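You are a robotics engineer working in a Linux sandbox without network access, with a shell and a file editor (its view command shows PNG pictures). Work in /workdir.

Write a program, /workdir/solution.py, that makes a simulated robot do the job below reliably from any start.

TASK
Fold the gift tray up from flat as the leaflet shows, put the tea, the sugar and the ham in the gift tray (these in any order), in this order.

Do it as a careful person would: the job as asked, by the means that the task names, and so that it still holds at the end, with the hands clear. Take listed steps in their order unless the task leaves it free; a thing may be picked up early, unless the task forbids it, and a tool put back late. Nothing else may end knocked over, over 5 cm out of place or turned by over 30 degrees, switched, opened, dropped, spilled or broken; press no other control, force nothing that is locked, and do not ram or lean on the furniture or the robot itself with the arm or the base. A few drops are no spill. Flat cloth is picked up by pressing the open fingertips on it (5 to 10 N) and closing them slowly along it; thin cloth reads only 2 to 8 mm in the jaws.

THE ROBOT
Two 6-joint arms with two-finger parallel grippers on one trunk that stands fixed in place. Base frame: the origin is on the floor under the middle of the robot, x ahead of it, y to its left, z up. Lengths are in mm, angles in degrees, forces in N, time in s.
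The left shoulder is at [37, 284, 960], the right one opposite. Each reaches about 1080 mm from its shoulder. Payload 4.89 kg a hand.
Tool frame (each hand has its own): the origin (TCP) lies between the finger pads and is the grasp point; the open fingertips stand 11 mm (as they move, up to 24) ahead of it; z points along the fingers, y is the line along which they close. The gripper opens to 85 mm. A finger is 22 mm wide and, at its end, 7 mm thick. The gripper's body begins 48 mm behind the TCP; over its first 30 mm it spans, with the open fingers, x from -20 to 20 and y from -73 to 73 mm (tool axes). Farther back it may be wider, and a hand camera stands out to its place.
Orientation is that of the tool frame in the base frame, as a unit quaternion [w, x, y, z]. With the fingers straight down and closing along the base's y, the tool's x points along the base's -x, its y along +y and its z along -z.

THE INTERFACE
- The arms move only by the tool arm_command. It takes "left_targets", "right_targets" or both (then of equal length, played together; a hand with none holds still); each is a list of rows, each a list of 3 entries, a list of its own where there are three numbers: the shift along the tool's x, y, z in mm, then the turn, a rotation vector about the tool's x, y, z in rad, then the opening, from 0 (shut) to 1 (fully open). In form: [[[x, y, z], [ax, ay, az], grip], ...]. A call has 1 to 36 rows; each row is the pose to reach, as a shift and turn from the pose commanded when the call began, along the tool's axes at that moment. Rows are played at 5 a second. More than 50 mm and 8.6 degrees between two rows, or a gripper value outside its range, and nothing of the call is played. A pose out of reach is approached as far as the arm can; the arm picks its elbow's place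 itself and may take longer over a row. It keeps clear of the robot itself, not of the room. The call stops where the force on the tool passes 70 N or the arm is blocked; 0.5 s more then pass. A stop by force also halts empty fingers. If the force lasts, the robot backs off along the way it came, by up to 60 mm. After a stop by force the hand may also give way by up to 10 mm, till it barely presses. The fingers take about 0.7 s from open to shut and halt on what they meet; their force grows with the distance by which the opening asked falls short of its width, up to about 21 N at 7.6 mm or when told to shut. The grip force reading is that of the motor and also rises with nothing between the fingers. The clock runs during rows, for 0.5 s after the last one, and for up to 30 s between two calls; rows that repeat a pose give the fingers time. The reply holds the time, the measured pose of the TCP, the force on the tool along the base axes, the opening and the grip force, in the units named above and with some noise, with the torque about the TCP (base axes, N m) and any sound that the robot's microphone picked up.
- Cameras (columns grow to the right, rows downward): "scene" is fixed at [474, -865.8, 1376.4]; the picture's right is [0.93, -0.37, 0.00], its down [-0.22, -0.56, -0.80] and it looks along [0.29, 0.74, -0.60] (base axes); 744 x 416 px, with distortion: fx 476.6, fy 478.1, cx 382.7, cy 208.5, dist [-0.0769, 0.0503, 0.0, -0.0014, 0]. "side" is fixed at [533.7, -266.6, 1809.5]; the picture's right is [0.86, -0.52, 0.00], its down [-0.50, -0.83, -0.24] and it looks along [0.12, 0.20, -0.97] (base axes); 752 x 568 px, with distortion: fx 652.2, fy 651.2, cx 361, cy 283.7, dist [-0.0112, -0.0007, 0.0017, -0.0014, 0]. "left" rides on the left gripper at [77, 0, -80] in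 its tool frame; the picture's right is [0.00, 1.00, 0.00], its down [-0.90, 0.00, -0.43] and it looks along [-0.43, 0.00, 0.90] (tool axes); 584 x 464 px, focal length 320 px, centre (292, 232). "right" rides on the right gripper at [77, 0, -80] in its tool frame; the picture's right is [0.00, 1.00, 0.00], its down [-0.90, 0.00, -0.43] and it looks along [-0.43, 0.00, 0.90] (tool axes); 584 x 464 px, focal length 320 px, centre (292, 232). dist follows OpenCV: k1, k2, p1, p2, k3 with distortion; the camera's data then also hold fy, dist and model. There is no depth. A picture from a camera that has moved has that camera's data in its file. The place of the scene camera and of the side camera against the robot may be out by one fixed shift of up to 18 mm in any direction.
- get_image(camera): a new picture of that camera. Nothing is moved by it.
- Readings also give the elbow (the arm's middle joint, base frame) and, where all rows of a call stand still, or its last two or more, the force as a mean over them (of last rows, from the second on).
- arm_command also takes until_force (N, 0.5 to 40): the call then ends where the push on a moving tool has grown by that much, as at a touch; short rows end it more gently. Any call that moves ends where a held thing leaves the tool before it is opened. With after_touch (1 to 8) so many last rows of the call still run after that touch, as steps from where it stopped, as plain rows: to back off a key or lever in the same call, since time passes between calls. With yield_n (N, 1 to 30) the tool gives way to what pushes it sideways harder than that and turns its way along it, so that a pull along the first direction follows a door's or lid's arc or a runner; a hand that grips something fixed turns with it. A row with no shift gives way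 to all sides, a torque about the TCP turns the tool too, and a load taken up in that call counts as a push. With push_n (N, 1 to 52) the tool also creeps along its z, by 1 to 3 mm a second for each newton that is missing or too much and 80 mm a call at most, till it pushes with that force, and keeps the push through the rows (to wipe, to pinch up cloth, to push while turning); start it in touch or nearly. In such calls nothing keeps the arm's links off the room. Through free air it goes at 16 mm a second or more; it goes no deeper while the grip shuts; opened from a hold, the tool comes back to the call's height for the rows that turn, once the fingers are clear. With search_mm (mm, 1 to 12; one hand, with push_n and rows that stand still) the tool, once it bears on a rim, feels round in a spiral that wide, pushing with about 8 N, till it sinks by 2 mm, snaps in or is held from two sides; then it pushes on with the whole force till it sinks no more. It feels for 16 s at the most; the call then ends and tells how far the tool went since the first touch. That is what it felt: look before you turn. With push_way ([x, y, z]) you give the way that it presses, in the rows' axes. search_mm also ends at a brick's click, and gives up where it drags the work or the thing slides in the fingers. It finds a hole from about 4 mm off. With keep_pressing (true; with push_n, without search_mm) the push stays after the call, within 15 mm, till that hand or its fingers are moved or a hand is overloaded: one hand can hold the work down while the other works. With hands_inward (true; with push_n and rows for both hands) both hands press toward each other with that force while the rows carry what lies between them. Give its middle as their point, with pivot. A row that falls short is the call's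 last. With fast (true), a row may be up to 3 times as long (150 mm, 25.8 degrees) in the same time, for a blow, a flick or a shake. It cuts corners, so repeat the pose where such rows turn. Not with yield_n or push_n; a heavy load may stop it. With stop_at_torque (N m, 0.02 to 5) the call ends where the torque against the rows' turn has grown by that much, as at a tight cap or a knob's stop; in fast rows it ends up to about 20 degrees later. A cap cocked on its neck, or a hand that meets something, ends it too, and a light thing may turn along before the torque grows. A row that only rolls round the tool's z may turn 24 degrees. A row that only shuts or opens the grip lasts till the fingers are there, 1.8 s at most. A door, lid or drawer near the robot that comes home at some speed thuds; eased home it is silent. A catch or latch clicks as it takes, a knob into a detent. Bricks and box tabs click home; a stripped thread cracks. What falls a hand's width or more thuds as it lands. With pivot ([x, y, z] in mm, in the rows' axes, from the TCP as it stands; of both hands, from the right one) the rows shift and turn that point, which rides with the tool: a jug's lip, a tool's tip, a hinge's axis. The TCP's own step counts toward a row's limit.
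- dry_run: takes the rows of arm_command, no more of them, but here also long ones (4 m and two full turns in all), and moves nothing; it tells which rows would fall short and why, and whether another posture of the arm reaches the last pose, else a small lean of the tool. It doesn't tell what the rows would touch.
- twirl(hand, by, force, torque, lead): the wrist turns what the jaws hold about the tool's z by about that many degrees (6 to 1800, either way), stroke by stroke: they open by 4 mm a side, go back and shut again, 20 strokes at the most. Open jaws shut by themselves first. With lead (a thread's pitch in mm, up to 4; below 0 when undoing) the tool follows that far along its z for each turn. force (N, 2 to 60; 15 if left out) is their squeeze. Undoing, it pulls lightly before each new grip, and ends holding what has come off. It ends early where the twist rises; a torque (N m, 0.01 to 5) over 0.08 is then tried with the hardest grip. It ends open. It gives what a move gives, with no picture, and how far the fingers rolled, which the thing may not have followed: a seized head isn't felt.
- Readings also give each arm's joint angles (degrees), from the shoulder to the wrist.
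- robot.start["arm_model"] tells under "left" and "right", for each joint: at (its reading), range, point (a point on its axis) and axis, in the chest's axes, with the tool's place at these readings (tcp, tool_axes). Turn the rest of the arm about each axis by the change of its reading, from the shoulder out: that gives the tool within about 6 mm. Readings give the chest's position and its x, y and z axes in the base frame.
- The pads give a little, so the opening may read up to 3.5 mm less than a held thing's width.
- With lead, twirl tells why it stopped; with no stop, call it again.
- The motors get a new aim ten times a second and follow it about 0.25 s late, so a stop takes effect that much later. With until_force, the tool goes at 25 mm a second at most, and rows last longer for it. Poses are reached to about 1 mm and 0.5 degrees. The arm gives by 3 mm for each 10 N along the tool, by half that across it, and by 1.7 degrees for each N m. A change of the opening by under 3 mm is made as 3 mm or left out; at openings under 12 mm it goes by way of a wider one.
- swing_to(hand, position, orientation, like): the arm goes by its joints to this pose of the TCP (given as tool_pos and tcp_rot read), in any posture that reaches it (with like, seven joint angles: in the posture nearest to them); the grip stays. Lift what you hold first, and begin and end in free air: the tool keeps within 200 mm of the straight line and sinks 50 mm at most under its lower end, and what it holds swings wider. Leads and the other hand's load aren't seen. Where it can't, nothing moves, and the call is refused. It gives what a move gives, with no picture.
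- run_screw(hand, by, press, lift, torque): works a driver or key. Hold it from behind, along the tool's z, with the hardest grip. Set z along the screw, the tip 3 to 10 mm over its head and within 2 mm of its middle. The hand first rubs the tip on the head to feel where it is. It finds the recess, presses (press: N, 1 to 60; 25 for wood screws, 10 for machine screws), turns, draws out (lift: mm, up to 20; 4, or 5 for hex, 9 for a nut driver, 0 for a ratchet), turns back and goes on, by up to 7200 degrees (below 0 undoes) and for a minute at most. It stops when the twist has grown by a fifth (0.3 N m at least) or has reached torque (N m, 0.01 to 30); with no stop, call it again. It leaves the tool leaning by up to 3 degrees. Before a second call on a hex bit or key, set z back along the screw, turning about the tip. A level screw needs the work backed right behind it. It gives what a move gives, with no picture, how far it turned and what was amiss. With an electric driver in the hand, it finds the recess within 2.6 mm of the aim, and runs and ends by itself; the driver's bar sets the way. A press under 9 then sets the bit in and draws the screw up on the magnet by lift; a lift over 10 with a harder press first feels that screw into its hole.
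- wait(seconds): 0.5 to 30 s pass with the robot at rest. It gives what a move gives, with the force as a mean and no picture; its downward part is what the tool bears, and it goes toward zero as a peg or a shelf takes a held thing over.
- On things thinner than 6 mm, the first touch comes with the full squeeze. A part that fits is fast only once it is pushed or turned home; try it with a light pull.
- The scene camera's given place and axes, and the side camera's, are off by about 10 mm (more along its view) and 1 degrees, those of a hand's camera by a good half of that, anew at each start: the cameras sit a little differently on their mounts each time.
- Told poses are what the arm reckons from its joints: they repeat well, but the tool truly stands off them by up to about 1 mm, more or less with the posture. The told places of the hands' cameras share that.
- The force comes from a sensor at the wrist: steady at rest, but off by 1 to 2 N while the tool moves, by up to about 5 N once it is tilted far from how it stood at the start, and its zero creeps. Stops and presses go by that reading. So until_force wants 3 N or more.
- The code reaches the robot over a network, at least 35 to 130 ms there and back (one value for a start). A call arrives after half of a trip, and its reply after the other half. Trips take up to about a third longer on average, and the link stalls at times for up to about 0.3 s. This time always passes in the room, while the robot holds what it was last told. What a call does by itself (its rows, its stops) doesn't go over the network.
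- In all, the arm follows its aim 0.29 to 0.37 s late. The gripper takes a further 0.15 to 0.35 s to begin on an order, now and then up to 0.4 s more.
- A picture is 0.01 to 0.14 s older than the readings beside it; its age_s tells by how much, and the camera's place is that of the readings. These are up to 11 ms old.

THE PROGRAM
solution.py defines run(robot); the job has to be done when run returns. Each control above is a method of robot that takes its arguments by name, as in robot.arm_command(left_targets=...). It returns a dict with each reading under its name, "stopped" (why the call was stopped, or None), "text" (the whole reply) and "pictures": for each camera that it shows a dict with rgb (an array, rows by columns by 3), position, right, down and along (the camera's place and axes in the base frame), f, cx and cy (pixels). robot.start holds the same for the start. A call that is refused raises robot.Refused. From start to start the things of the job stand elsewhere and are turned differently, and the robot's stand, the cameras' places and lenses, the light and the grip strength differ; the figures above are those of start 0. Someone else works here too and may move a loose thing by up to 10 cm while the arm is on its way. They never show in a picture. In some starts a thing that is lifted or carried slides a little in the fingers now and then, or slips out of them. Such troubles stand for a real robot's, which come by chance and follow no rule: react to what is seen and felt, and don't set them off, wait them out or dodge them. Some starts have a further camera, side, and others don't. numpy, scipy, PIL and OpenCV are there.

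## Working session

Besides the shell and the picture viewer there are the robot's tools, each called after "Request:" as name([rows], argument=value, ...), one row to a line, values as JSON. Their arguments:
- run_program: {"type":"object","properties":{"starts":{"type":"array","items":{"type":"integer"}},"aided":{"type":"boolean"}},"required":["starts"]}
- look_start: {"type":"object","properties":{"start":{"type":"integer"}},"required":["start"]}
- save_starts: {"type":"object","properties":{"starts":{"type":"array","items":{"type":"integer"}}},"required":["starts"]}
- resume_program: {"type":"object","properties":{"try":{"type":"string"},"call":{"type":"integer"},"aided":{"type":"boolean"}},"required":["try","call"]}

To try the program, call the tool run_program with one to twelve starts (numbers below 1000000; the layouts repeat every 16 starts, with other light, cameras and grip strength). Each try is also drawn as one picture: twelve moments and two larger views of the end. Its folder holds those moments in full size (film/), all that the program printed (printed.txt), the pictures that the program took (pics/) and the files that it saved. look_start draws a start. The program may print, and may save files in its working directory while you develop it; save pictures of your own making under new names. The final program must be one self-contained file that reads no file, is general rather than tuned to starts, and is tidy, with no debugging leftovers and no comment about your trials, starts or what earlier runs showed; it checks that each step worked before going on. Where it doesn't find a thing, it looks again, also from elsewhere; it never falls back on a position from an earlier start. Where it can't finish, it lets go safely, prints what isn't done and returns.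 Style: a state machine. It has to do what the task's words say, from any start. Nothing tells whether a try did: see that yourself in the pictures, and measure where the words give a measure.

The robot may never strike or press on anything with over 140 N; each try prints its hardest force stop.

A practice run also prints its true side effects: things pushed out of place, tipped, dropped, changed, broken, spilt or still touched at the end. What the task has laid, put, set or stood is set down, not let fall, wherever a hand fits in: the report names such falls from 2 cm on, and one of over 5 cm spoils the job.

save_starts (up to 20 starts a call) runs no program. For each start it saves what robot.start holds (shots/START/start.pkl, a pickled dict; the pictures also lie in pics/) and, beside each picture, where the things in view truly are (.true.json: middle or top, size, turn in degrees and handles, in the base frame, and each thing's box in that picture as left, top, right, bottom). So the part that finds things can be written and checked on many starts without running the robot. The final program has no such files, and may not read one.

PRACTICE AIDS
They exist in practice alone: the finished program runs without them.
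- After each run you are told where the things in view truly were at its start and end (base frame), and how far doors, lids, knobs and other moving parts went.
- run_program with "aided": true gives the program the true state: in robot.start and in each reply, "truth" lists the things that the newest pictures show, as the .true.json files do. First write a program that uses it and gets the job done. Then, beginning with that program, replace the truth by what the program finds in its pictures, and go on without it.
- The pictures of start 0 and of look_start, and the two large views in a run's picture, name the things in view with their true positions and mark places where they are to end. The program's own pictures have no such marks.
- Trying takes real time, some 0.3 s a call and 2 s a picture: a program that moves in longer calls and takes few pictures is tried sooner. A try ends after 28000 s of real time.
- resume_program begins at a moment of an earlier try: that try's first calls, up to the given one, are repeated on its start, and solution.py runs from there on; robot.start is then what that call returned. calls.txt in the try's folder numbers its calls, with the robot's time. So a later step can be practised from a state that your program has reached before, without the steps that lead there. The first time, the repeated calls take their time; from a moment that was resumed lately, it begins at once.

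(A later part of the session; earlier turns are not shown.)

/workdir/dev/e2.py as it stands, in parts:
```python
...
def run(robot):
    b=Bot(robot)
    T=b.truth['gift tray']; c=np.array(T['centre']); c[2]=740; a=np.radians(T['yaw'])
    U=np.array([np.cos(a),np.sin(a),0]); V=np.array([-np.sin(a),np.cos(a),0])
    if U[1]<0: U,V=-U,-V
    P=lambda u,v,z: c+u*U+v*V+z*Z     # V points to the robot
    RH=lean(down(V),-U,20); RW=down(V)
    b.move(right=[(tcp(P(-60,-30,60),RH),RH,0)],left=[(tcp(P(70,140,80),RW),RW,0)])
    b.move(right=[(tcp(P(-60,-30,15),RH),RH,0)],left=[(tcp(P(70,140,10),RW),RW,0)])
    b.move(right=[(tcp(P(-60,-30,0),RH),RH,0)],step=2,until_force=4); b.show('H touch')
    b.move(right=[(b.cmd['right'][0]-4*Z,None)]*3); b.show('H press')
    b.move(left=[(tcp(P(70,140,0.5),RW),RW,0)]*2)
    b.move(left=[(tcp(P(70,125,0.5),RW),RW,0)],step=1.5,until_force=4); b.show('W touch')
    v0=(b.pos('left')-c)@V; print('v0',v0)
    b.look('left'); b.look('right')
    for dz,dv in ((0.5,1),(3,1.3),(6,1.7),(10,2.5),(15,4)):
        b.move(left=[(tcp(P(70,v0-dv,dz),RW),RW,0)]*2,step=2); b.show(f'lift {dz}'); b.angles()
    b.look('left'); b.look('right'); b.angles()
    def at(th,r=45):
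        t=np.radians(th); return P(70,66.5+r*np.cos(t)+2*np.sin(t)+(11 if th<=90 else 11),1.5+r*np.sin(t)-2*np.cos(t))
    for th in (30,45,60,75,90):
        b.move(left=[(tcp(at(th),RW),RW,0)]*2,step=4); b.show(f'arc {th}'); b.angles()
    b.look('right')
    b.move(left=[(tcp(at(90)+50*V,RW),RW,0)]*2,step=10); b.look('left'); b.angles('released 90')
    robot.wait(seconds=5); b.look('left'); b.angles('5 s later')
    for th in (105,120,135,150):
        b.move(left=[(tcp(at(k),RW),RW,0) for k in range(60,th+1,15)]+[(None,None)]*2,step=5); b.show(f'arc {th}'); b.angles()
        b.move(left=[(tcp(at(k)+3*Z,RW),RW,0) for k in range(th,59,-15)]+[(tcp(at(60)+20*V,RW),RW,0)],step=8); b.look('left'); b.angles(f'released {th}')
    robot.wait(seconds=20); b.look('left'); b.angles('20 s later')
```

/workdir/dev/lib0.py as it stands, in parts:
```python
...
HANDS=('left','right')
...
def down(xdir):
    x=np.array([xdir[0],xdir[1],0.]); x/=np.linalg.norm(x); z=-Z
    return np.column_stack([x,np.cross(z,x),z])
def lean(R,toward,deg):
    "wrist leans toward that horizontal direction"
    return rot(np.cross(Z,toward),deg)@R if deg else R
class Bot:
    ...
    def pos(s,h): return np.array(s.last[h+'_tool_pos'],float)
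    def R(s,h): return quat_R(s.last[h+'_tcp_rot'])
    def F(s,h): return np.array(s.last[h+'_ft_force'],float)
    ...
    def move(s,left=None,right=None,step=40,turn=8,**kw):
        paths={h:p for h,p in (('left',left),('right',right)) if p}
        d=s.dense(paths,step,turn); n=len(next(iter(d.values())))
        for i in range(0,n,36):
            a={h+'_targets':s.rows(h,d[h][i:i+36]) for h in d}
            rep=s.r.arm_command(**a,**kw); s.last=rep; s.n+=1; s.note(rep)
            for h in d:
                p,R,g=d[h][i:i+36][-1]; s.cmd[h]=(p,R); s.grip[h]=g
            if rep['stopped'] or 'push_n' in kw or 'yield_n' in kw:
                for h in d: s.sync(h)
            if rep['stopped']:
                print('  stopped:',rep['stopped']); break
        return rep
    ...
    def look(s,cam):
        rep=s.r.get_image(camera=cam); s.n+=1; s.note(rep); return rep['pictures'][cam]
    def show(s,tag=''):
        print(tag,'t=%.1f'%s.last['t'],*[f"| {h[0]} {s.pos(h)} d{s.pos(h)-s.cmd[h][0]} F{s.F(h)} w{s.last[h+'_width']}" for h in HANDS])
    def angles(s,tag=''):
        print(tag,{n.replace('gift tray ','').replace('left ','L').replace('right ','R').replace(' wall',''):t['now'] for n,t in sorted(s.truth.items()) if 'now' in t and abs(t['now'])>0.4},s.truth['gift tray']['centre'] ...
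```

```bash
cd /workdir/dev; python3 - <<'E'
s=open('lib0.py').read()
s=s.replace("""print('  stopped:',rep['stopped']); break""","""print('  stopped:',rep['stopped'][:75] if 'as much as was asked' not in rep['stopped'] else 'touch'); break""")
s=s.replace("""    def show(s,tag=''):
        print(tag,'t=%.1f'%s.last['t'],*[f"| {h[0]} {s.pos(h)} d{s.pos(h)-s.cmd[h][0]} F{s.F(h)} w{s.last[h+'_width']}" for h in HANDS])""",
"""    def show(s,tag=''):
        print(tag,*[f"| {h[0]} d{s.pos(h)-s.cmd[h][0]} F{s.F(h)}" for h in HANDS],end=' '); s.angles()""")
open('lib0.py','w').write(s)
s=open('e2.py').read()
s=s.replace("b.move(right=[(b.cmd['right'][0]-4*Z,None)]*3); b.show('H press')","b.move(right=[(None,None)]*5,push_n=20,keep_pressing=True,push_way=(RH.T@-Z).tolist()); b.show('H press'); print(b.last['text'][-300:])")
s=s.replace("; b.angles()\n","\n")
open('e2.py','w').write(s)
E
cat lib0.py e2.py > ../solution.py
```

```text
(no output)
```

Request:
run_program(starts=[4], aided=true)

```text
start 4: the program ran to its end; ended at 86 s after 39 calls; force stops 0; side effects: gift is still touched; picture: runs/004_start4/film.png
truly, at the start (base frame, mm): gift tray middle [665.0, -2.0, 741.0], turned 91.0 degrees; tea middle [719.0, 278.0, 750.0], turned -90.0 degrees; gift tray inside top [661.0, -2.0, 743.0], turned 91.0 degrees; sugar middle [486.0, -193.0, 750.0], turned 22.0 degrees; ham middle [564.0, -348.0, 751.0], turned -120.0 degrees; gift tray left inner wall middle [667.0, -199.0, 741.0], turned to 0.0 degrees (shut 90.0, open 0.0); gift tray left wall top middle [667.0, -169.0, 741.0], turned to 0.0 degrees (shut 90.0, open 0.0); gift tray left back ear middle [574.0, -138.0, 741.0], turned to 0.0 degrees (shut 90.0, open 0.0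); gift tray left outer wall middle [666.0, -138.0, 741.0], turned to 0.0 degrees (shut 90.0, open 0.0); gift tray left front ear middle [759.0, -136.0, 741.0], turned to 0.0 degrees (shut 90.0, open 0.0); gift tray right back ear middle [570.0, 131.0, 741.0], turned to 0.0 degrees (shut 90.0, open 0.0); gift tray right inner wall middle [662.0, 195.0, 741.0], turned to 0.0 degrees (shut 90.0, open 0.0); gift tray right wall top middle [663.0, 165.0, 741.0], turned to 0.0 degrees (shut 90.0, open 0.0); gift tray right outer wall middle [663.0, 134.0, 741.0], turned to 0.0 degrees (shut 90.0, open 0.0); gift tray back wall middle [570.0, -3.0, 741.0], turned to 0.0 degrees (shut 90.0, open 0.0); gift tray right front ear middle [756.0, 134.0, 741.0], turned to 0.0 degrees (shut 90.0, open 0.0)
truly, at the end (base frame, mm): gift tray middle [666.0, -2.0, 741.0], turned 90.0 degrees; tea middle [719.0, 278.0, 750.0], turned -90.0 degrees; gift tray inside top [662.0, -2.0, 743.0], turned 90.0 degrees; sugar middle [486.0, -193.0, 750.0], turned 22.0 degrees; ham middle [564.0, -348.0, 751.0], turned -120.0 degrees; gift tray left outer wall middle [667.0, -138.0, 742.0], turned to 0.0 degrees (shut 90.0, open 0.0); gift tray left front ear middle [760.0, -136.0, 742.0], turned to 0.0 degrees (shut 90.0, open 0.0); gift tray right back ear middle [572.0, 132.0, 742.0], turned to 0.0 degrees (shut 90.0, open 0.0); gift tray front wall middle [760.0, -1.0, 742.0], turned to 0.0 degrees (shut 90.0, open 0.0); gift tray back wall middle [572.0, -3.0, 742.0], turned to 1.0 degrees (shut 90.0, open 0.0); gift tray left wall top middle [668.0, -169.0, 742.0], turned to -0.0 degrees (shut 90.0, open 0.0); gift tray left inner wall middle [668.0, -199.0, 742.0], turned to -0.0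 degrees (shut 90.0, open 0.0); gift tray left back ear middle [574.0, -137.0, 742.0], turned to 0.0 degrees (shut 90.0, open 0.0); gift tray right outer wall middle [665.0, 134.0, 742.0], turned to 0.0 degrees (shut 90.0, open 0.0); gift tray right wall top middle [665.0, 165.0, 742.0], turned to -0.0 degrees (shut 90.0, open 0.0); gift tray right inner wall middle [665.0, 195.0, 742.0], turned to -0.0 degrees (shut 90.0, open 0.0)
truly, parts that move: gift tray left inner wall turns from 90 (shut) to 0 (open) degrees: 0 at the start, 0 to 0 on the way, -0 at the end; gift tray left wall top turns from 90 (shut) to 0 (open) degrees: 0 at the start, 0 to 0 on the way, -0 at the end; gift tray left back ear turns from 90 (shut) to 0 (open) degrees: 0 at the start, 0 to 0 on the way, 0 at the end; gift tray left outer wall turns from 90 (shut) to 0 (open) degrees: 0 at the start, 0 to 0 on the way, 0 at the end; gift tray left front ear turns from 90 (shut) to 0 (open) degrees: 0 at the start, 0 to 0 on the way, 0 at the end; gift tray right back ear turns from 90 (shut) to 0 (open) degrees: 0 at the start, 0 to 0 on the way, 0 at the end; gift tray right inner wall turns from 90 (shut) to 0 (open) degrees: 0 at the start, 0 to 0 on the way, -0 at the end; gift tray right wall top turns from 90 (shut) to 0 (open) degrees: 0 at the start, 0 to 0 on the way, -0 at the end
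 -353.0, 1260.9]
right joints allow a turn about the tool's z of: [160.0, -180.0]
chest position: [-0.4, 0.1, 960.0]
chest axes: [[1.0, 0.0, 0.0006], [0.0, 1.0, 0.0], [-0.0006, 0.0, 1.0]]
  stopped: touch
W touch | l d[0. 0. 0.] F[ 0.1 -0.2 -0.3] | r d[ 0.5 -0.1  0. ] F[-3.9 -1.6 20.1]  {} [666.0, -2.0, 741.0] 90.0 0
v0 131.6912498079054
lift 0.5 | l d[-0.3 -0.6 -0.3] F[-0.1  0.3  0.1] | r d[ 0.5 -0.1  0. ] F[-3.9 -1.6 19.7]  {} [666.0, -2.0, 741.0] 90.0 0
lift 3 | l d[-0.3 -0.6 -0.4] F[-2.  -0.4 -0.5] | r d[ 0.6 -0.1  0. ] F[-3.3 -1.4 19.5]  {'back': 0.9} [666.0, -2.0, 741.0] 90.0 0
lift 6 | l d[-0.  -0.5 -0.1] F[ 0.1  0.6 -1.1] | r d[ 0.6 -0.1  0. ] F[-3.5 -1.4 19.7]  {'back': 1.0} [666.0, -2.0, 741.0] 90.0 0
lift 10 | l d[ 0.2 -0.3 -0.5] F[-0.2  0.7 -1. ] | r d[0.6 0.  0. ] F[-3.2 -1.3 20. ]  {'back': 1.0} [666.0, -2.0, 741.0] 90.0 0
lift 15 | l d[-0.1 -0.5 -0.5] F[-0.3  0.  -0.6] | r d[0.6 0.  0. ] F[-3.3 -1.5 19.8]  {'back': 1.0} [666.0, -2.0, 741.0] 90.0 0
arc 30 | l d[-0.3 -0.   0.1] F[-0.6 -0.3 -1. ] | r d[0.6 0.  0. ] F[-3.1 -1.1 19.7]  {'back': 1.0} [666.0, -2.0, 741.0] 90.0 0
arc 45 | l d[-0.3  0.  -0.4] F[-0.5  0.  -0.6] | r d[0.7 0.  0. ] F[-3.1 -1.1 19.5]  {'back': 1.0} [666.0, -2.0, 741.0] 90.0 0
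arc 60 | l d[-0.1  0.4  0.2] F[-0.5 -0.2 -0.3] | r d[0.7 0.  0. ] F[-3.  -1.4 19.7]  {'back': 1.0} [666.0, -2.0, 741.0] 90.0 0
arc 75 | l d[-0.5  0.1 -0. ] F[-0.5  0.2 -0.5] | r d[0.7 0.  0. ] F[-2.9 -1.  19.7]  {'back': 1.0} [666.0, -2.0, 741.0] 90.0 0
arc 90 | l d[-0.3  0.5 -0.6] F[-0.1  0.1 -0.1] | r d[0.7 0.  0. ] F[-2.9 -1.1 19.6]  {'back': 1.0} [666.0, -2.0, 741.0] 90.0 0
released 90 {'back': 1.0} [666.0, -2.0, 741.0] 90.0 0
5 s later {'back': 1.0} [666.0, -2.0, 741.0] 90.0 0
arc 105 | l d[-0.2  0.1 -0.3] F[-0.5 -0.2 -0.5] | r d[0.8 0.  0. ] F[-2.6 -1.2 19.5]  {'back': 1.0} [666.0, -2.0, 741.0] 90.0 0
released 105 {'back': 1.0} [666.0, -2.0, 741.0] 90.0 0
arc 120 | l d[ 0.1 -0.1 -0.4] F[-0.5 -0.2 -0.7] | r d[0.9 0.1 0. ] F[-2.5 -1.  19.9]  {'back': 1.0} [666.0, -2.0, 741.0] 90.0 0
released 120 {'back': 1.0} [666.0, -2.0, 741.0] 90.0 0
arc 135 | l d[-0.3  0.1  0.2] F[-0.5  0.3 -0.1] | r d[1.  0.1 0. ] F[-2.3 -0.8 19.9]  {'back': 1.0} [666.0, -2.0, 741.0] 90.0 0
released 135 {'back': 1.0} [666.0, -2.0, 741.0] 90.0 0
arc 150 | l d[-0.2  0.1 -0.2] F[0.1 0.  0. ] | r d[1.  0.1 0. ] F[-2.1 -0.9 19.8]  {'back': 1.0} [666.0, -2.0, 741.0] 90.0 0
released 150 {'back': 1.0} [666.0, -2.0, 741.0] 90.0 0
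20 s later {'back': 1.0} [666.0, -2.0, 741.0] 90.0 0
```

```bash
cd /workdir/dev; cat >> lib0.py <<'E'
def tcp(tip,R,ext=24.0): return np.array(tip,float)-ext*R[:,2]
def frame(b):
    T=b.truth['gift tray']; c=np.array(T['centre']); c[2]=740; a=np.radians(T['yaw'])
    U=np.array([np.cos(a),np.sin(a),0]); V=np.array([-np.sin(a),np.cos(a),0])
    if U[1]<0: U,V=-U,-V
    return c,U,V,(lambda u,v,z: c+u*U+v*V+z*Z)
E
cat > e3.py <<'E'
def run(robot):
    b=Bot(robot); c,U,V,P=frame(b)
    RH=lean(down(V),-U,20); RW=down(V)
    b.move(right=[(tcp(P(-60,-30,60),RH),RH,0)],left=[(tcp(P(70,140,80),RW),RW,0)])
    b.move(right=[(tcp(P(-60,-30,15),RH),RH,0)],left=[(tcp(P(70,140,10),RW),RW,0)])
    b.move(right=[(tcp(P(-60,-30,0),RH),RH,0)],step=2,until_force=4); b.show('H touch')
    b.move(right=[(None,None)]*5,push_n=25,keep_pressing=True,push_way=(RH.T@-Z).tolist()); b.show('H press')
    b.move(left=[(tcp(P(70,135,0.7),RW),RW,0)]*2)
    way=(RW.T@-V).tolist()
    b.move(left=[(None,None)]*5,push_n=7,push_way=way); b.show('W push'); print((b.pos('left')-c)@V,b.pos('left')[2])
    for k in range(3):
        p=b.cmd['left'][0]
        b.move(left=[(p+i*Z,None) for i in (1,2,3,4)],push_n=7,push_way=way); b.show('W lift'); print((b.pos('left')-c)@V,b.pos('left')[2])
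    b.look('left'); b.look('right'); b.angles()
    def at(th,r=45):
        t=np.radians(th); return P(70,66.5+r*np.cos(t)+2*np.sin(t)+(11 if th<=90 else 11),1.5+r*np.sin(t)-2*np.cos(t))
    if b.truth['gift tray back wall']['now']<5: return
    for th in (30,60,90):
        b.move(left=[(tcp(at(th),RW),RW,0)]*2,step=4); b.show(f'arc {th}')
    b.look('right')
    b.move(left=[(tcp(at(90)+50*V,RW),RW,0)]*2,step=10); b.angles('released 90')
    robot.wait(seconds=5); b.look('left'); b.angles('5 s later')
    for th in (105,120,135,150):
        b.move(left=[(tcp(at(k),RW),RW,0) for k in range(60,th+1,15)]+[(None,None)]*2,step=5); b.show(f'arc {th}')
        b.move(left=[(tcp(at(k)+15*Z,RW),RW,0) for k in range(th,59,-15)]+[(tcp(at(60)+20*V,RW),RW,0)],step=8); b.look('left'); b.angles(f'released {th}')
    robot.wait(seconds=20); b.look('left'); b.angles('20 s later')
E
cat lib0.py e3.py > ../solution.py
```

```text
(no output)
```

Request:
run_program(starts=[4], aided=true)

```text
start 4: the program ran to its end; ended at 15 s after 11 calls; force stops 0; side effects: gift is still touched; picture: runs/005_start4/film.png
truly, at the start (base frame, mm): gift tray middle [665.0, -2.0, 741.0], turned 91.0 degrees; tea middle [719.0, 278.0, 750.0], turned -90.0 degrees; gift tray inside top [661.0, -2.0, 743.0], turned 91.0 degrees; sugar middle [486.0, -193.0, 750.0], turned 22.0 degrees; ham middle [564.0, -348.0, 751.0], turned -120.0 degrees; gift tray left inner wall middle [667.0, -199.0, 741.0], turned to 0.0 degrees (shut 90.0, open 0.0); gift tray left wall top middle [667.0, -169.0, 741.0], turned to 0.0 degrees (shut 90.0, open 0.0); gift tray left back ear middle [574.0, -138.0, 741.0], turned to 0.0 degrees (shut 90.0, open 0.0); gift tray left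 outer wall middle [666.0, -138.0, 741.0], turned to 0.0 degrees (shut 90.0, open 0.0); gift tray left front ear middle [759.0, -136.0, 741.0], turned to 0.0 degrees (shut 90.0, open 0.0); gift tray right back ear middle [570.0, 131.0, 741.0], turned to 0.0 degrees (shut 90.0, open 0.0); gift tray right inner wall middle [662.0, 195.0, 741.0], turned to 0.0 degrees (shut 90.0, open 0.0); gift tray right wall top middle [663.0, 165.0, 741.0], turned to 0.0 degrees (shut 90.0, open 0.0); gift tray right outer wall middle [663.0, 134.0, 741.0], turned to 0.0 degrees (shut 90.0, open 0.0); gift tray back wall middle [570.0, -3.0, 741.0], turned to 0.0 degrees (shut 90.0, open 0.0); gift tray right front ear middle [756.0, 134.0, 741.0], turned to 0.0 degrees (shut 90.0, open 0.0)
truly, at the end (base frame, mm): gift tray middle [668.0, -2.0, 741.0], turned 90.0 degrees; tea middle [719.0, 278.0, 750.0], turned -90.0 degrees; gift tray inside top [664.0, -2.0, 743.0], turned 90.0 degrees; sugar middle [486.0, -193.0, 750.0], turned 22.0 degrees; ham middle [564.0, -348.0, 751.0], turned -120.0 degrees; gift tray left outer wall middle [667.0, -138.0, 742.0], turned to 0.0 degrees (shut 90.0, open 0.0); gift tray back wall middle [573.0, -1.0, 742.0], turned to 1.0 degrees (shut 90.0, open 0.0); gift tray right back ear middle [576.0, 134.0, 742.0], turned to 0.0 degrees (shut 90.0, open 0.0); gift tray left front ear middle [759.0, -137.0, 742.0], turned to 0.0 degrees (shut 90.0, open 0.0); gift tray front wall middle [762.0, -2.0, 742.0], turned to 0.0 degrees (shut 90.0, open 0.0); gift tray left wall top middle [666.0, -169.0, 742.0], turned to -0.0 degrees (shut 90.0, open 0.0); gift tray left inner wall middle [666.0, -199.0, 742.0], turned to -0.0 degrees (shut 90.0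, open 0.0); gift tray right outer wall middle [669.0, 134.0, 742.0], turned to 0.0 degrees (shut 90.0, open 0.0); gift tray left back ear middle [574.0, -135.0, 742.0], turned to 0.0 degrees (shut 90.0, open 0.0); gift tray right wall top middle [669.0, 165.0, 742.0], turned to 0.0 degrees (shut 90.0, open 0.0); gift tray right inner wall middle [669.0, 196.0, 742.0], turned to 0.0 degrees (shut 90.0, open 0.0)
truly, parts that move: gift tray left inner wall turns from 90 (shut) to 0 (open) degrees: 0 at the start, 0 to 0 on the way, -0 at the end; gift tray left wall top turns from 90 (shut) to 0 (open) degrees: 0 at the start, 0 to 0 on the way, -0 at the end; gift tray left back ear turns from 90 (shut) to 0 (open) degrees: 0 at the start, 0 to 0 on the way, 0 at the end; gift tray left outer wall turns from 90 (shut) to 0 (open) degrees: 0 at the start, 0 to 0 on the way, 0 at the end; gift tray left front ear turns from 90 (shut) to 0 (open) degrees: 0 at the start, 0 to 0 on the way, 0 at the end; gift tray right back ear turns from 90 (shut) to 0 (open) degrees: 0 at the start, 0 to 0 on the way, 0 at the end; gift tray right inner wall turns from 90 (shut) to 0 (open) degrees: 0 at the start, 0 to 0 on the way, 0 at the end; gift tray right wall top turns from 90 (shut) to 0 (open) degrees: 0 at the start, 0 to 0 on the way, 0 at the end
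  stopped: touch
H touch | l d[-0.2  0.1 -0.1] F[-0.2  0.  -0.1] | r d[0. 0. 0.] F[0.6 0.7 0. ]  {} [665.0, -2.0, 741.0] 91.0 0
H press | l d[-0.7  0.2  0.3] F[ 0.   0.4 -0.3] | r d[0. 0. 0.] F[-6.7 -2.1 25.2]  {} [665.0, -2.0, 741.0] 91.0 0
W push | l d[0. 0. 0.] F[-3.1 -0.1  0.8] | r d[1. 0. 0.] F[-4.1 -2.1 24.3]  {} [666.0, -2.0, 741.0] 90.0 0
129.89501443791139 764.8
W lift | l d[0. 0. 0.] F[-0.7  0.4 -0.3] | r d[1.5 0.1 0. ] F[-2.8 -2.2 24.2]  {'back': 1.0} [668.0, -2.0, 741.0] 90.0 0
126.98847515938293 768.5
W lift | l d[0. 0. 0.] F[-0.2 -0.4 -0.6] | r d[1.5 0.1 0. ] F[-2.7 -2.2 24.8]  {'back': 1.0} [668.0, -2.0, 741.0] 90.0 0
119.58436649329438 772.7
W lift | l d[0. 0. 0.] F[-0.3 -0.3 -0.6] | r d[1.5 0.1 0. ] F[-2.3 -2.1 24.1]  {'back': 1.0} [668.0, -2.0, 741.0] 90.0 0
111.99075973203706 776.9
 {'back': 1.0} [668.0, -2.0, 741.0] 90.0 0
```

```bash
cd /workdir/dev; cat > e4.py <<'E'
def run(robot):
    b=Bot(robot); c,U,V,P=frame(b)
    RH=lean(down(V),-U,0); RW=lean(down(V),U,0)
    H=lambda z:[(tcp(P(-50,-20,z),RH,11),RH,1)]
    RW=lean(down(V),U,0)
    b.move(right=H(60),left=[(tcp(P(60,140,80),RW),RW,0)])
    b.move(right=H(15),left=[(tcp(P(60,140,10),RW),RW,0)])
    b.move(right=H(0),step=2,until_force=4); b.show('H touch')
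    b.move(right=[(None,None)]*5,push_n=35,keep_pressing=True,push_way=(RH.T@-Z).tolist()); b.show('H press')
    b.move(left=[(tcp(P(60,135,0.5),RW),RW,0)]*2)
    way=(RW.T@-V).tolist()
    b.move(left=[(None,None)]*10,push_n=10,push_way=way); b.show('W push'); print((b.pos('left')-c)@V,b.pos('left')[2])
    for k in range(5):
        p=b.cmd['left'][0]
        b.move(left=[(p+i*Z,None) for i in (1,2)],push_n=10,push_way=way); b.show('W lift'); print((b.pos('left')-c)@V,b.pos('left')[2])
    b.look('left'); b.look('right'); b.angles()
    def at(th,r=45):
        t=np.radians(th); return P(60,66.5+r*np.cos(t)+2*np.sin(t)+(11 if th<=90 else 11),1.5+r*np.sin(t)-2*np.cos(t))
    if b.truth['gift tray back wall']['now']<5: return
    for th in (30,60,90):
        b.move(left=[(tcp(at(th),RW),RW,0)]*2,step=4); b.show(f'arc {th}')
    b.look('right')
    b.move(left=[(tcp(at(90)+50*V,RW),RW,0)]*2,step=10); b.angles('released 90')
    robot.wait(seconds=5); b.look('left'); b.angles('5 s later')
    for th in (105,120,135,150):
        b.move(left=[(tcp(at(k),RW),RW,0) for k in range(60,th+1,15)]+[(None,None)]*2,step=5); b.show(f'arc {th}')
        b.move(left=[(tcp(at(k)+15*Z,RW),RW,0) for k in range(th,59,-15)]+[(tcp(at(60)+20*V,RW),RW,0)],step=8); b.look('left'); b.angles(f'released {th}')
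    robot.wait(seconds=20); b.look('left'); b.angles('20 s later')
E
cat lib0.py e4.py > ../solution.py
```

```text
(no output)
```

Request:
run_program(starts=[4], aided=true)

```text
start 4: the program ran to its end; ended at 18 s after 13 calls; force stops 0; side effects: gift is still touched; picture: runs/006_start4/film.png
truly, at the start (base frame, mm): gift tray middle [665.0, -2.0, 741.0], turned 91.0 degrees; tea middle [719.0, 278.0, 750.0], turned -90.0 degrees; gift tray inside top [661.0, -2.0, 743.0], turned 91.0 degrees; sugar middle [486.0, -193.0, 750.0], turned 22.0 degrees; ham middle [564.0, -348.0, 751.0], turned -120.0 degrees; gift tray left inner wall middle [667.0, -199.0, 741.0], turned to 0.0 degrees (shut 90.0, open 0.0); gift tray left wall top middle [667.0, -169.0, 741.0], turned to 0.0 degrees (shut 90.0, open 0.0); gift tray left back ear middle [574.0, -138.0, 741.0], turned to 0.0 degrees (shut 90.0, open 0.0); gift tray left outer wall middle [666.0, -138.0, 741.0], turned to 0.0 degrees (shut 90.0, open 0.0); gift tray left front ear middle [759.0, -136.0, 741.0], turned to 0.0 degrees (shut 90.0, open 0.0); gift tray right back ear middle [570.0, 131.0, 741.0], turned to 0.0 degrees (shut 90.0, open 0.0); gift tray right inner wall middle [662.0, 195.0, 741.0], turned to 0.0 degrees (shut 90.0, open 0.0); gift tray right wall top middle [663.0, 165.0, 741.0], turned to 0.0 degrees (shut 90.0, open 0.0); gift tray right outer wall middle [663.0, 134.0, 741.0], turned to 0.0 degrees (shut 90.0, open 0.0); gift tray back wall middle [570.0, -3.0, 741.0], turned to 0.0 degrees (shut 90.0, open 0.0); gift tray right front ear middle [756.0, 134.0, 741.0], turned to 0.0 degrees (shut 90.0, open 0.0)
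truly, at the end (base frame, mm): gift tray middle [669.0, -2.0, 741.0], turned 90.0 degrees; tea middle [719.0, 278.0, 750.0], turned -90.0 degrees; gift tray inside top [665.0, -2.0, 743.0], turned 90.0 degrees; sugar middle [486.0, -193.0, 750.0], turned 22.0 degrees; ham middle [564.0, -348.0, 751.0], turned -120.0 degrees; gift tray back wall middle [575.0, -1.0, 742.0], turned to 1.2 degrees (shut 90.0, open 0.0); gift tray right back ear middle [577.0, 134.0, 742.0], turned to 0.0 degrees (shut 90.0, open 0.0); gift tray front wall middle [763.0, -2.0, 742.0], turned to 0.0 degrees (shut 90.0, open 0.0); gift tray left outer wall middle [668.0, -138.0, 742.0], turned to 0.0 degrees (shut 90.0, open 0.0); gift tray left front ear middle [761.0, -137.0, 742.0], turned to 0.0 degrees (shut 90.0, open 0.0); gift tray left wall top middle [668.0, -169.0, 742.0], turned to -0.0 degrees (shut 90.0, open 0.0); gift tray left back ear middle [575.0, -135.0, 742.0], turned to 0.0 degrees (shut 90.0, open 0.0); gift tray right outer wall middle [670.0, 134.0, 742.0], turned to 0.0 degrees (shut 90.0, open 0.0); gift tray left inner wall middle [667.0, -199.0, 742.0], turned to -0.0 degrees (shut 90.0, open 0.0); gift tray right wall top middle [670.0, 165.0, 742.0], turned to -0.0 degrees (shut 90.0, open 0.0); gift tray right inner wall middle [670.0, 196.0, 742.0], turned to -0.0 degrees (shut 90.0, open 0.0)
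truly, parts that move: gift tray left inner wall turns from 90 (shut) to 0 (open) degrees: 0 at the start, 0 to 0 on the way, -0 at the end; gift tray left wall top turns from 90 (shut) to 0 (open) degrees: 0 at the start, 0 to 0 on the way, -0 at the end; gift tray left back ear turns from 90 (shut) to 0 (open) degrees: 0 at the start, 0 to 0 on the way, 0 at the end; gift tray left outer wall turns from 90 (shut) to 0 (open) degrees: 0 at the start, 0 to 0 on the way, 0 at the end; gift tray left front ear turns from 90 (shut) to 0 (open) degrees: 0 at the start, 0 to 0 on the way, 0 at the end; gift tray right back ear turns from 90 (shut) to 0 (open) degrees: 0 at the start, 0 to 0 on the way, 0 at the end; gift tray right inner wall turns from 90 (shut) to 0 (open) degrees: 0 at the start, 0 to 0 on the way, -0 at the end; gift tray right wall top turns from 90 (shut) to 0 (open) degrees: 0 at the start, 0 to 0 on the way, -0 at the end
  stopped: touch
H touch | l d[ 0.5 -0.   0.4] F[0.  0.3 0. ] | r d[0. 0. 0.] F[ 0.1 -0.1  1. ]  {} [665.0, -2.0, 741.0] 91.0 0
H press | l d[-0.5 -0.1  0.7] F[-0.2  0.4 -0.2] | r d[0. 0. 0.] F[-10.3  -2.4  33.9]  {} [665.0, -2.0, 741.0] 91.0 0
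W push | l d[0. 0. 0.] F[-8.8  2.6  1.8] | r d[ 2.2 -0.1 -0.3] F[-3.4 -1.3 33.5]  {} [668.0, -2.0, 741.0] 90.0 0
128.47152743067767 764.0
W lift | l d[0. 0. 0.] F[-8.1  2.6 -1.1] | r d[ 2.5 -0.1 -0.4] F[-3.1 -1.8 33.1]  {'back': 1.0} [668.0, -2.0, 741.0] 90.0 0
127.86812833229637 765.2
W lift | l d[0. 0. 0.] F[-8.3  2.8 -1.7] | r d[ 2.6 -0.2 -0.4] F[-2.7 -1.4 33.1]  {'back': 2.8} [668.0, -2.0, 741.0] 90.0 0
127.46818925423385 766.8
W lift | l d[0. 0. 0.] F[-0.6 -0.8 -0.6] | r d[ 3.   0.2 -0.4] F[-2.4 -1.9 33.7]  {'back': 1.2} [669.0, -2.0, 741.0] 90.0 0
123.88095423617689 770.4
W lift | l d[0. 0. 0.] F[-0.9  0.  -0.2] | r d[ 3.   0.4 -0.4] F[-1.6 -1.7 33.7]  {'back': 1.2} [669.0, -2.0, 741.0] 90.0 0
118.68174622136372 773.0
W lift | l d[0. 0. 0.] F[-0.6 -0.2 -0.7] | r d[ 3.   0.4 -0.4] F[-2.1 -1.3 33.7]  {'back': 1.2} [669.0, -2.0, 741.0] 90.0 0
113.87724156268182 774.8
 {'back': 1.2} [669.0, -2.0, 741.0] 90.0 0
```

```bash
cd /workdir/dev; cat > e5.py <<'E'
def run(robot):
    b=Bot(robot); c,U,V,P=frame(b)
    RH=lean(down(V),-U,0)
    H=lambda z:[(tcp(P(-55,-10,z),RH,11),RH,1)]
    RW=lean(down(U),V,5); RW=lean(RW,U,0)
    sy=np.sign(RW[:,1]@V)
    def W(v,z,R=RW): return (P(75,v,z)-11*R[:,2]-sy*42.5*R[:,1],R,1)
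    b.move(right=H(60),left=[W(135,80)])
    b.move(right=H(15),left=[W(130,10)])
    b.move(left=[W(128,-2)],step=1.5,until_force=4); b.show('W table'); dz=b.pos('left')[2]-W(128,0)[0][2]; print('dz',dz)
    b.move(right=H(0),step=2,until_force=4); b.show('H touch')
    b.move(right=[(None,None)]*5,push_n=40,keep_pressing=True,push_way=(RH.T@-Z).tolist()); b.show('H press')
    way=(RW.T@-V).tolist()
    def st(): print('   pad',(b.pos('left')+11*b.R('left')[:,2]+sy*42.5*b.R('left')[:,1]-c)@np.array([U,V,Z]).T, b.last['left_width'])
    b.move(left=[(None,None)]*10,push_n=12,push_way=way); b.show('W push'); st()
    for k in range(6):
        p=b.cmd['left'][0]
        b.move(left=[(p+i*Z,None) for i in (1,2)],push_n=12,push_way=way); b.show('W lift'); st()
    b.look('left'); b.look('right'); b.angles()
    b.move(left=[W(170,20)]); b.angles('free')
    for g,ax in ((1,'y'),(0,'y'),(0,'x')):
        for a in (0,10,20,30,45):
            R=lean(down(V),U if ax=='y' else -V,a)
            p=P(150,190,0)-(24 if g==0 else 11)*R[:,2]+Z*(12+(49.5*g+8)*np.sin(np.radians(a)))
            if ax=='x': p=p-[10,-60,0]
            b.move(left=[(p+30*Z,R,g),(p,R,g)]); b.move(left=[(p-25*Z,R,g)],step=1.5,until_force=4)
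            print(g,ax,a,'tcp above table',round(b.pos('left')[2]-740,1)); b.move(left=[(p+30*Z,R,g)])
E
cat lib0.py e5.py > ../solution.py; sed -i "s/print('  stopped:',rep\['stopped'\]\[:75\] if 'as much as was asked' not in rep\['stopped'\] else 'touch'); break/'as much as was asked' in rep['stopped'] or print('  stopped:',rep['stopped'][:150]); break/" lib0.py; cat lib0.py e5.py > ../solution.py
```

```text
(no output)
```

Request:
run_program(starts=[4], aided=true)

```text
start 4: the program ran to its end; ended at 108 s after 60 calls; force stops 0; side effects: gift is still touched; picture: runs/007_start4/film.png
truly, at the start (base frame, mm): gift tray middle [665.0, -2.0, 741.0], turned 91.0 degrees; tea middle [719.0, 278.0, 750.0], turned -90.0 degrees; gift tray inside top [661.0, -2.0, 743.0], turned 91.0 degrees; sugar middle [486.0, -193.0, 750.0], turned 22.0 degrees; ham middle [564.0, -348.0, 751.0], turned -120.0 degrees; gift tray left inner wall middle [667.0, -199.0, 741.0], turned to 0.0 degrees (shut 90.0, open 0.0); gift tray left wall top middle [667.0, -169.0, 741.0], turned to 0.0 degrees (shut 90.0, open 0.0); gift tray left back ear middle [574.0, -138.0, 741.0], turned to 0.0 degrees (shut 90.0, open 0.0); gift tray left outer wall middle [666.0, -138.0, 741.0], turned to 0.0 degrees (shut 90.0, open 0.0); gift tray left front ear middle [759.0, -136.0, 741.0], turned to 0.0 degrees (shut 90.0, open 0.0); gift tray right back ear middle [570.0, 131.0, 741.0], turned to 0.0 degrees (shut 90.0, open 0.0); gift tray right inner wall middle [662.0, 195.0, 741.0], turned to 0.0 degrees (shut 90.0, open 0.0); gift tray right wall top middle [663.0, 165.0, 741.0], turned to 0.0 degrees (shut 90.0, open 0.0); gift tray right outer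 wall middle [663.0, 134.0, 741.0], turned to 0.0 degrees (shut 90.0, open 0.0); gift tray back wall middle [570.0, -3.0, 741.0], turned to 0.0 degrees (shut 90.0, open 0.0); gift tray right front ear middle [756.0, 134.0, 741.0], turned to 0.0 degrees (shut 90.0, open 0.0)
truly, at the end (base frame, mm): gift tray middle [666.0, -2.0, 741.0], turned 91.0 degrees; tea middle [719.0, 278.0, 750.0], turned -90.0 degrees; gift tray inside top [662.0, -2.0, 743.0], turned 91.0 degrees; sugar middle [486.0, -193.0, 750.0], turned 22.0 degrees; ham middle [564.0, -348.0, 751.0], turned -120.0 degrees; gift tray left outer wall middle [668.0, -138.0, 741.0], turned to 0.0 degrees (shut 90.0, open 0.0); gift tray front wall middle [760.0, 0.0, 741.0], turned to 0.0 degrees (shut 90.0, open 0.0); gift tray left wall top middle [669.0, -168.0, 742.0], turned to -0.0 degrees (shut 90.0, open 0.0); gift tray left front ear middle [761.0, -135.0, 741.0], turned to 0.0 degrees (shut 90.0, open 0.0); gift tray back wall middle [572.0, -3.0, 741.0], turned to 0.0 degrees (shut 90.0, open 0.0); gift tray left back ear middle [576.0, -138.0, 742.0], turned to 0.0 degrees (shut 90.0, open 0.0); gift tray right back ear middle [571.0, 132.0, 742.0], turned to 0.0 degrees (shut 90.0, open 0.0); gift tray left inner wall middle [670.0, -199.0, 742.0], turned to -0.0 degrees (shut 90.0, open 0.0); gift tray right outer wall middle [664.0, 134.0, 741.0], turned to 0.0 degrees (shut 90.0, open 0.0); gift tray right inner wall middle [663.0, 196.0, 741.0], turned to 0.0 degrees (shut 90.0, open 0.0); gift tray right wall top middle [664.0, 165.0, 741.0], turned to -0.0 degrees (shut 90.0, open 0.0)
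truly, parts that move: gift tray left inner wall turns from 90 (shut) to 0 (open) degrees: 0 at the start, 0 to 0 on the way, -0 at the end; gift tray left wall top turns from 90 (shut) to 0 (open) degrees: 0 at the start, 0 to 0 on the way, -0 at the end; gift tray left back ear turns from 90 (shut) to 0 (open) degrees: 0 at the start, 0 to 0 on the way, 0 at the end; gift tray left outer wall turns from 90 (shut) to 0 (open) degrees: 0 at the start, 0 to 0 on the way, 0 at the end; gift tray left front ear turns from 90 (shut) to 0 (open) degrees: 0 at the start, 0 to 0 on the way, 0 at the end; gift tray right back ear turns from 90 (shut) to 0 (open) degrees: 0 at the start, 0 to 0 on the way, 0 at the end; gift tray right inner wall turns from 90 (shut) to 0 (open) degrees: 0 at the start, 0 to 0 on the way, 0 at the end; gift tray right wall top turns from 90 (shut) to 0 (open) degrees: 0 at the start, 0 to 0 on the way, -0 at the end
W table | l d[0. 0. 0.] F[0.2 0.2 0.9] | r d[ 0.1  0.1 -0.1] F[ 0.2 -0.5 -0.1]  {} [665.0, -2.0, 741.0] 91.0 0
dz 0.137739254215262
H touch | l d[ 0.  -0.1  0. ] F[0.4 0.  0.5] | r d[0. 0. 0.] F[0.8 0.2 0.5]  {} [665.0, -2.0, 741.0] 91.0 0
H press | l d[-0.9 -0.1  0.6] F[ 0.3  0.1 -0.1] | r d[0. 0. 0.] F[-11.1  -5.4  40.5]  {} [665.0, -2.0, 741.0] 91.0 0
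W push | l d[0. 0. 0.] F[-3.3  0.3  5.4] | r d[0.2 0.1 0. ] F[-10.2  -4.7  39.9]  {} [665.0, -2.0, 741.0] 91.0 0
   pad [ 74.2 110.5   2.8] 85.7
W lift | l d[0. 0. 0.] F[-1.4  0.3  1.6] | r d[0.2 0.1 0. ] F[-10.4  -5.   40.2]  {} [665.0, -2.0, 741.0] 91.0 0
   pad [ 74.3 107.1   3. ] 85.3
W lift | l d[0. 0. 0.] F[-0.6  0.3 -0.6] | r d[0.2 0.1 0. ] F[-10.4  -4.9  40.3]  {} [665.0, -2.0, 741.0] 91.0 0
   pad [ 74.7 102.6   4.7] 85.3
W lift | l d[0. 0. 0.] F[-1.2  0.1  0.1] | r d[0.3 0.1 0. ] F[-10.5  -4.9  40.5]  {} [665.0, -2.0, 741.0] 91.0 0
   pad [74.7 95.9  6.6] 85.3
W lift | l d[0. 0. 0.] F[-0.1  0.5 -0.4] | r d[0.3 0.1 0. ] F[-10.4  -4.8  40.5]  {} [665.0, -2.0, 741.0] 91.0 0
   pad [74.7 90.8  9.2] 85.3
W lift | l d[0. 0. 0.] F[-0.6  0.1 -0.7] | r d[0.3 0.2 0. ] F[-10.1  -4.6  40.3]  {} [665.0, -2.0, 741.0] 91.0 0
   pad [74.7 84.2 10.7] 85.3
W lift | l d[0. 0. 0.] F[-0.6  0.9 -0.8] | r d[0.4 0.2 0. ] F[-10.   -4.8  40.3]  {} [665.0, -2.0, 741.0] 91.0 0
   pad [74.9 77.7 13. ] 85.3
 {} [665.0, -2.0, 741.0] 91.0 0
free {} [665.0, -2.0, 741.0] 91.0 0
1 y 0 tcp above table 10.8
1 y 10 tcp above table 18.8
1 y 20 tcp above table 26.4
1 y 30 tcp above table 33.5
1 y 45 tcp above table 41.8
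0 y 0 tcp above table 23.7
0 y 10 tcp above table 24.2
0 y 20 tcp above table 23.9
0 y 30 tcp above table 23.2
0 y 45 tcp above table 20.2
0 x 0 tcp above table 23.7
0 x 10 tcp above table 25.7
0 x 20 tcp above table 26.3
0 x 30 tcp above table 26.1
0 x 45 tcp above table 25.0
```

```bash
cd /workdir/dev; cat > e6.py <<'E'
def run(robot):
    b=Bot(robot); c,U,V,P=frame(b)
    RH=lean(down(V),-U,0)
    H=lambda z:[(tcp(P(-55,0,z),RH,11),RH,1)]
    RW=down(V)
    def W(v,z,R=RW): return (P(70,v,z)-24*R[:,2]+11*R[:,0],R,0)
    b.move(right=H(60),left=[W(135,80)])
    b.move(right=H(15),left=[W(130,10)])
    b.move(left=[W(128,-2)],step=1.5,until_force=4); b.show('W table'); dz=b.pos('left')[2]-W(128,0)[0][2]; print('dz',dz)
    b.move(right=H(0),step=2,until_force=4); b.show('H touch')
    b.move(right=[(None,None)]*5,push_n=45,keep_pressing=True,push_way=(RH.T@-Z).tolist()); b.show('H press')
    way=(RW.T@-V).tolist()
    def st(): print('   pad',(b.pos('left')+24*b.R('left')[:,2]-11*b.R('left')[:,0]-c)@np.array([U,V,Z]).T)
    for N,h in ((12,6),(12,10),(18,14)):
        b.move(left=[W(128,8)]); b.move(left=[W(125,dz)],step=3)
        b.move(left=[(None,None)]*12,push_n=N,push_way=way,keep_pressing=True); b.show('W push'); st()
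        p=b.cmd['left'][0]
        b.move(left=[(p+i*Z,None) for i in range(2,h+1,2)],push_n=N,push_way=way,keep_pressing=True); b.show('W lift'); st()
        b.look('left')
        b.move(left=[(b.pos('left')+30*V,None)]); b.angles('free')
E
cat lib0.py e6.py > ../solution.py
```

```text
(no output)
```

Request:
run_program(starts=[4], aided=true)

```text
start 4: the program ran to its end; ended at 35 s after 23 calls; force stops 0; side effects: gift is still touched; picture: runs/008_start4/film.png
truly, at the start (base frame, mm): gift tray middle [665.0, -2.0, 741.0], turned 91.0 degrees; tea middle [719.0, 278.0, 750.0], turned -90.0 degrees; gift tray inside top [661.0, -2.0, 743.0], turned 91.0 degrees; sugar middle [486.0, -193.0, 750.0], turned 22.0 degrees; ham middle [564.0, -348.0, 751.0], turned -120.0 degrees; gift tray left inner wall middle [667.0, -199.0, 741.0], turned to 0.0 degrees (shut 90.0, open 0.0); gift tray left wall top middle [667.0, -169.0, 741.0], turned to 0.0 degrees (shut 90.0, open 0.0); gift tray left back ear middle [574.0, -138.0, 741.0], turned to 0.0 degrees (shut 90.0, open 0.0); gift tray left outer wall middle [666.0, -138.0, 741.0], turned to 0.0 degrees (shut 90.0, open 0.0); gift tray left front ear middle [759.0, -136.0, 741.0], turned to 0.0 degrees (shut 90.0, open 0.0); gift tray right back ear middle [570.0, 131.0, 741.0], turned to 0.0 degrees (shut 90.0, open 0.0); gift tray right inner wall middle [662.0, 195.0, 741.0], turned to 0.0 degrees (shut 90.0, open 0.0); gift tray right wall top middle [663.0, 165.0, 741.0], turned to 0.0 degrees (shut 90.0, open 0.0); gift tray right outer wall middle [663.0, 134.0, 741.0], turned to 0.0 degrees (shut 90.0, open 0.0); gift tray back wall middle [570.0, -3.0, 741.0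], turned to 0.0 degrees (shut 90.0, open 0.0); gift tray right front ear middle [756.0, 134.0, 741.0], turned to 0.0 degrees (shut 90.0, open 0.0)
truly, at the end (base frame, mm): gift tray middle [670.0, -2.0, 741.0], turned 89.0 degrees; tea middle [719.0, 278.0, 750.0], turned -90.0 degrees; gift tray inside top [666.0, -2.0, 743.0], turned 89.0 degrees; sugar middle [486.0, -193.0, 750.0], turned 22.0 degrees; ham middle [564.0, -348.0, 751.0], turned -120.0 degrees; gift tray back wall middle [576.0, 0.0, 741.0], turned to -0.0 degrees (shut 90.0, open 0.0); gift tray right back ear middle [579.0, 134.0, 742.0], turned to 0.0 degrees (shut 90.0, open 0.0); gift tray left outer wall middle [668.0, -138.0, 742.0], turned to 0.0 degrees (shut 90.0, open 0.0); gift tray front wall middle [764.0, -3.0, 742.0], turned to 0.0 degrees (shut 90.0, open 0.0); gift tray left wall top middle [668.0, -169.0, 742.0], turned to -0.0 degrees (shut 90.0, open 0.0); gift tray right outer wall middle [672.0, 134.0, 742.0], turned to 0.0 degrees (shut 90.0, open 0.0); gift tray left front ear middle [761.0, -138.0, 742.0], turned to 0.0 degrees (shut 90.0, open 0.0); gift tray left back ear middle [576.0, -135.0, 742.0], turned to 0.0 degrees (shut 90.0, open 0.0); gift tray right wall top middle [672.0, 165.0, 742.0], turned to -0.0 degrees (shut 90.0, open 0.0); gift tray left inner wall middle [667.0, -199.0, 742.0], turned to -0.0 degrees (shut 90.0, open 0.0); gift tray right inner wall middle [673.0, 195.0, 742.0], turned to -0.0 degrees (shut 90.0, open 0.0)
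truly, parts that move: gift tray left inner wall turns from 90 (shut) to 0 (open) degrees: 0 at the start, 0 to 0 on the way, -0 at the end; gift tray left wall top turns from 90 (shut) to 0 (open) degrees: 0 at the start, 0 to 0 on the way, -0 at the end; gift tray left back ear turns from 90 (shut) to 0 (open) degrees: 0 at the start, 0 to 0 on the way, 0 at the end; gift tray left outer wall turns from 90 (shut) to 0 (open) degrees: 0 at the start, 0 to 0 on the way, 0 at the end; gift tray left front ear turns from 90 (shut) to 0 (open) degrees: 0 at the start, 0 to 0 on the way, 0 at the end; gift tray right back ear turns from 90 (shut) to 0 (open) degrees: 0 at the start, 0 to 0 on the way, 0 at the end; gift tray right inner wall turns from 90 (shut) to 0 (open) degrees: 0 at the start, 0 to 0 on the way, -0 at the end; gift tray right wall top turns from 90 (shut) to 0 (open) degrees: 0 at the start, 0 to 0 on the way, -0 at the end
W table | l d[0. 0. 0.] F[-0.1 -0.2  0.2] | r d[-0.2 -0.   0.1] F[ 0.   0.2 -0.8]  {} [665.0, -2.0, 741.0] 91.0 0
dz -0.10000000000002274
H touch | l d[0. 0. 0.] F[-0.1 -0.3  0.1] | r d[0. 0. 0.] F[1.1 0.2 0.5]  {} [665.0, -2.0, 741.0] 91.0 0
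H press | l d[-1.1  0.   0.5] F[-0.3 -0.4  0. ] | r d[0. 0. 0.] F[-12.6  -3.6  44.7]  {} [665.0, -2.0, 741.0] 91.0 0
W push | l d[0. 0. 0.] F[-12.2   2.9   4. ] | r d[ 2.3  0.4 -0.5] F[-4.3 -2.3 43.8]  {} [668.0, -2.0, 741.0] 90.0 0
   pad [ 70.5 116.8  -0.3]
W lift | l d[0. 0. 0.] F[-6.8  1.5 -1.8] | r d[ 2.7  0.3 -0.5] F[-3.9 -2.1 43.4]  {'back': 3.5} [669.0, -2.0, 741.0] 90.0 0
   pad [ 70.5 115.8   3.8]
free {'back': 0.9} [669.0, -2.0, 741.0] 90.0 0
W push | l d[0. 0. 0.] F[-11.6   1.9   2.5] | r d[ 3.6  0.  -0.8] F[-1.8 -2.1 43. ]  {} [670.0, -2.0, 741.0] 89.0 0
   pad [ 70.4 114.    0.7]
W lift | l d[0. 0. 0.] F[-9.6  1.6 -2.7] | r d[ 3.7 -0.1 -0.8] F[-1.8 -1.9 42.7]  {'back': 8.6} [670.0, -2.0, 741.0] 89.0 0
   pad [ 70.6 113.2   9.1]
free {} [670.0, -2.0, 741.0] 89.0 0
W push | l d[0. 0. 0.] F[-1.2  0.6  0.9] | r d[ 3.7  0.3 -0.8] F[-1.2 -2.3 43.4]  {} [670.0, -2.0, 741.0] 89.0 0
   pad [68.8 79.7  3.4]
W lift | l d[0. 0. 0.] F[-0.6 -0.3 -0.2] | r d[ 3.7  0.4 -0.8] F[-1.6 -2.3 44. ]  {} [670.0, -2.0, 741.0] 89.0 0
   pad [69.2 45.8 17.3]
free {} [670.0, -2.0, 741.0] 89.0 0
```

```bash
cd /workdir/dev; cat > e7.py <<'E'
def run(robot):
    b=Bot(robot); c,U,V,P=frame(b)
    RH=lean(down(V),-U,10)
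    H=lambda z:[(tcp(P(-50,-25,z),RH,24),RH,0)]
    RH=lean(down(V),-U,0)
    H=lambda z:[(tcp(P(-55,-20,z),RH,11),RH,1)]
    RW=down(V)
    def W(v,z,R=RW): return (P(70,v,z)-24*R[:,2]+11*R[:,0],R,0)
    b.move(right=H(60),left=[W(135,80)])
    b.move(right=H(15),left=[W(130,10)])
    b.move(left=[W(128,-2)],step=1.5,until_force=4); b.show('W table'); dz=b.pos('left')[2]-W(128,0)[0][2]; print('dz',dz)
    b.move(right=H(0),step=2,until_force=4); b.show('H touch')
    b.move(right=[(None,None)]*5,push_n=45,keep_pressing=True,push_way=(RH.T@-Z).tolist()); b.show('H press')
    way=(RW.T@-V).tolist()
    def st(): print('   pad',(b.pos('left')+24*b.R('left')[:,2]-11*b.R('left')[:,0]-c)@np.array([U,V,Z]).T)
    N=10
    b.move(left=[(None,None)]*12,push_n=N,push_way=way,keep_pressing=True); b.show('W push'); st()
    p=b.cmd['left'][0]
    arc=lambda t: p+55*np.sin(np.radians(t))*Z-55*(1-np.cos(np.radians(t)))*V
    b.move(left=[(arc(t),None) for t in range(3,31,3)],push_n=N,push_way=way,keep_pressing=True); b.show('W lift'); st()
    b.look('left')
    if b.truth['gift tray back wall']['now']<5: return
    c,U,V,P=frame(b)
    def at(th,r=40):
        t=np.radians(th); return W(66.5+(55*np.cos(t)+1.5*np.sin(t) if th<=90 else r*np.cos(t)+1.5*np.sin(t)),1.5+r*np.sin(t)-1.5*np.cos(t))
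    for th in (45,60,75,90):
        b.move(left=[at(th)]*3,step=4); b.show(f'arc {th}')
    b.look('right')
    b.move(left=[W(150,35)],step=10); b.angles('released 90')
    robot.wait(seconds=5); b.look('left'); b.angles('5 s later')
    for th in (105,120,135,150):
        b.move(left=[W(130,12),W(100,12),W(80,30)]+[at(k) for k in range(90,th+1,15)]+[(None,None)]*2,step=5); b.show(f'arc {th}')
        b.move(left=[at(k,45) for k in range(th,89,-15)]+[W(150,35)],step=8); b.look('left'); b.angles(f'released {th}')
    robot.wait(seconds=20); b.look('left'); b.angles('20 s later')
E
cat lib0.py e7.py > ../solution.py
```

```text
(no output)
```

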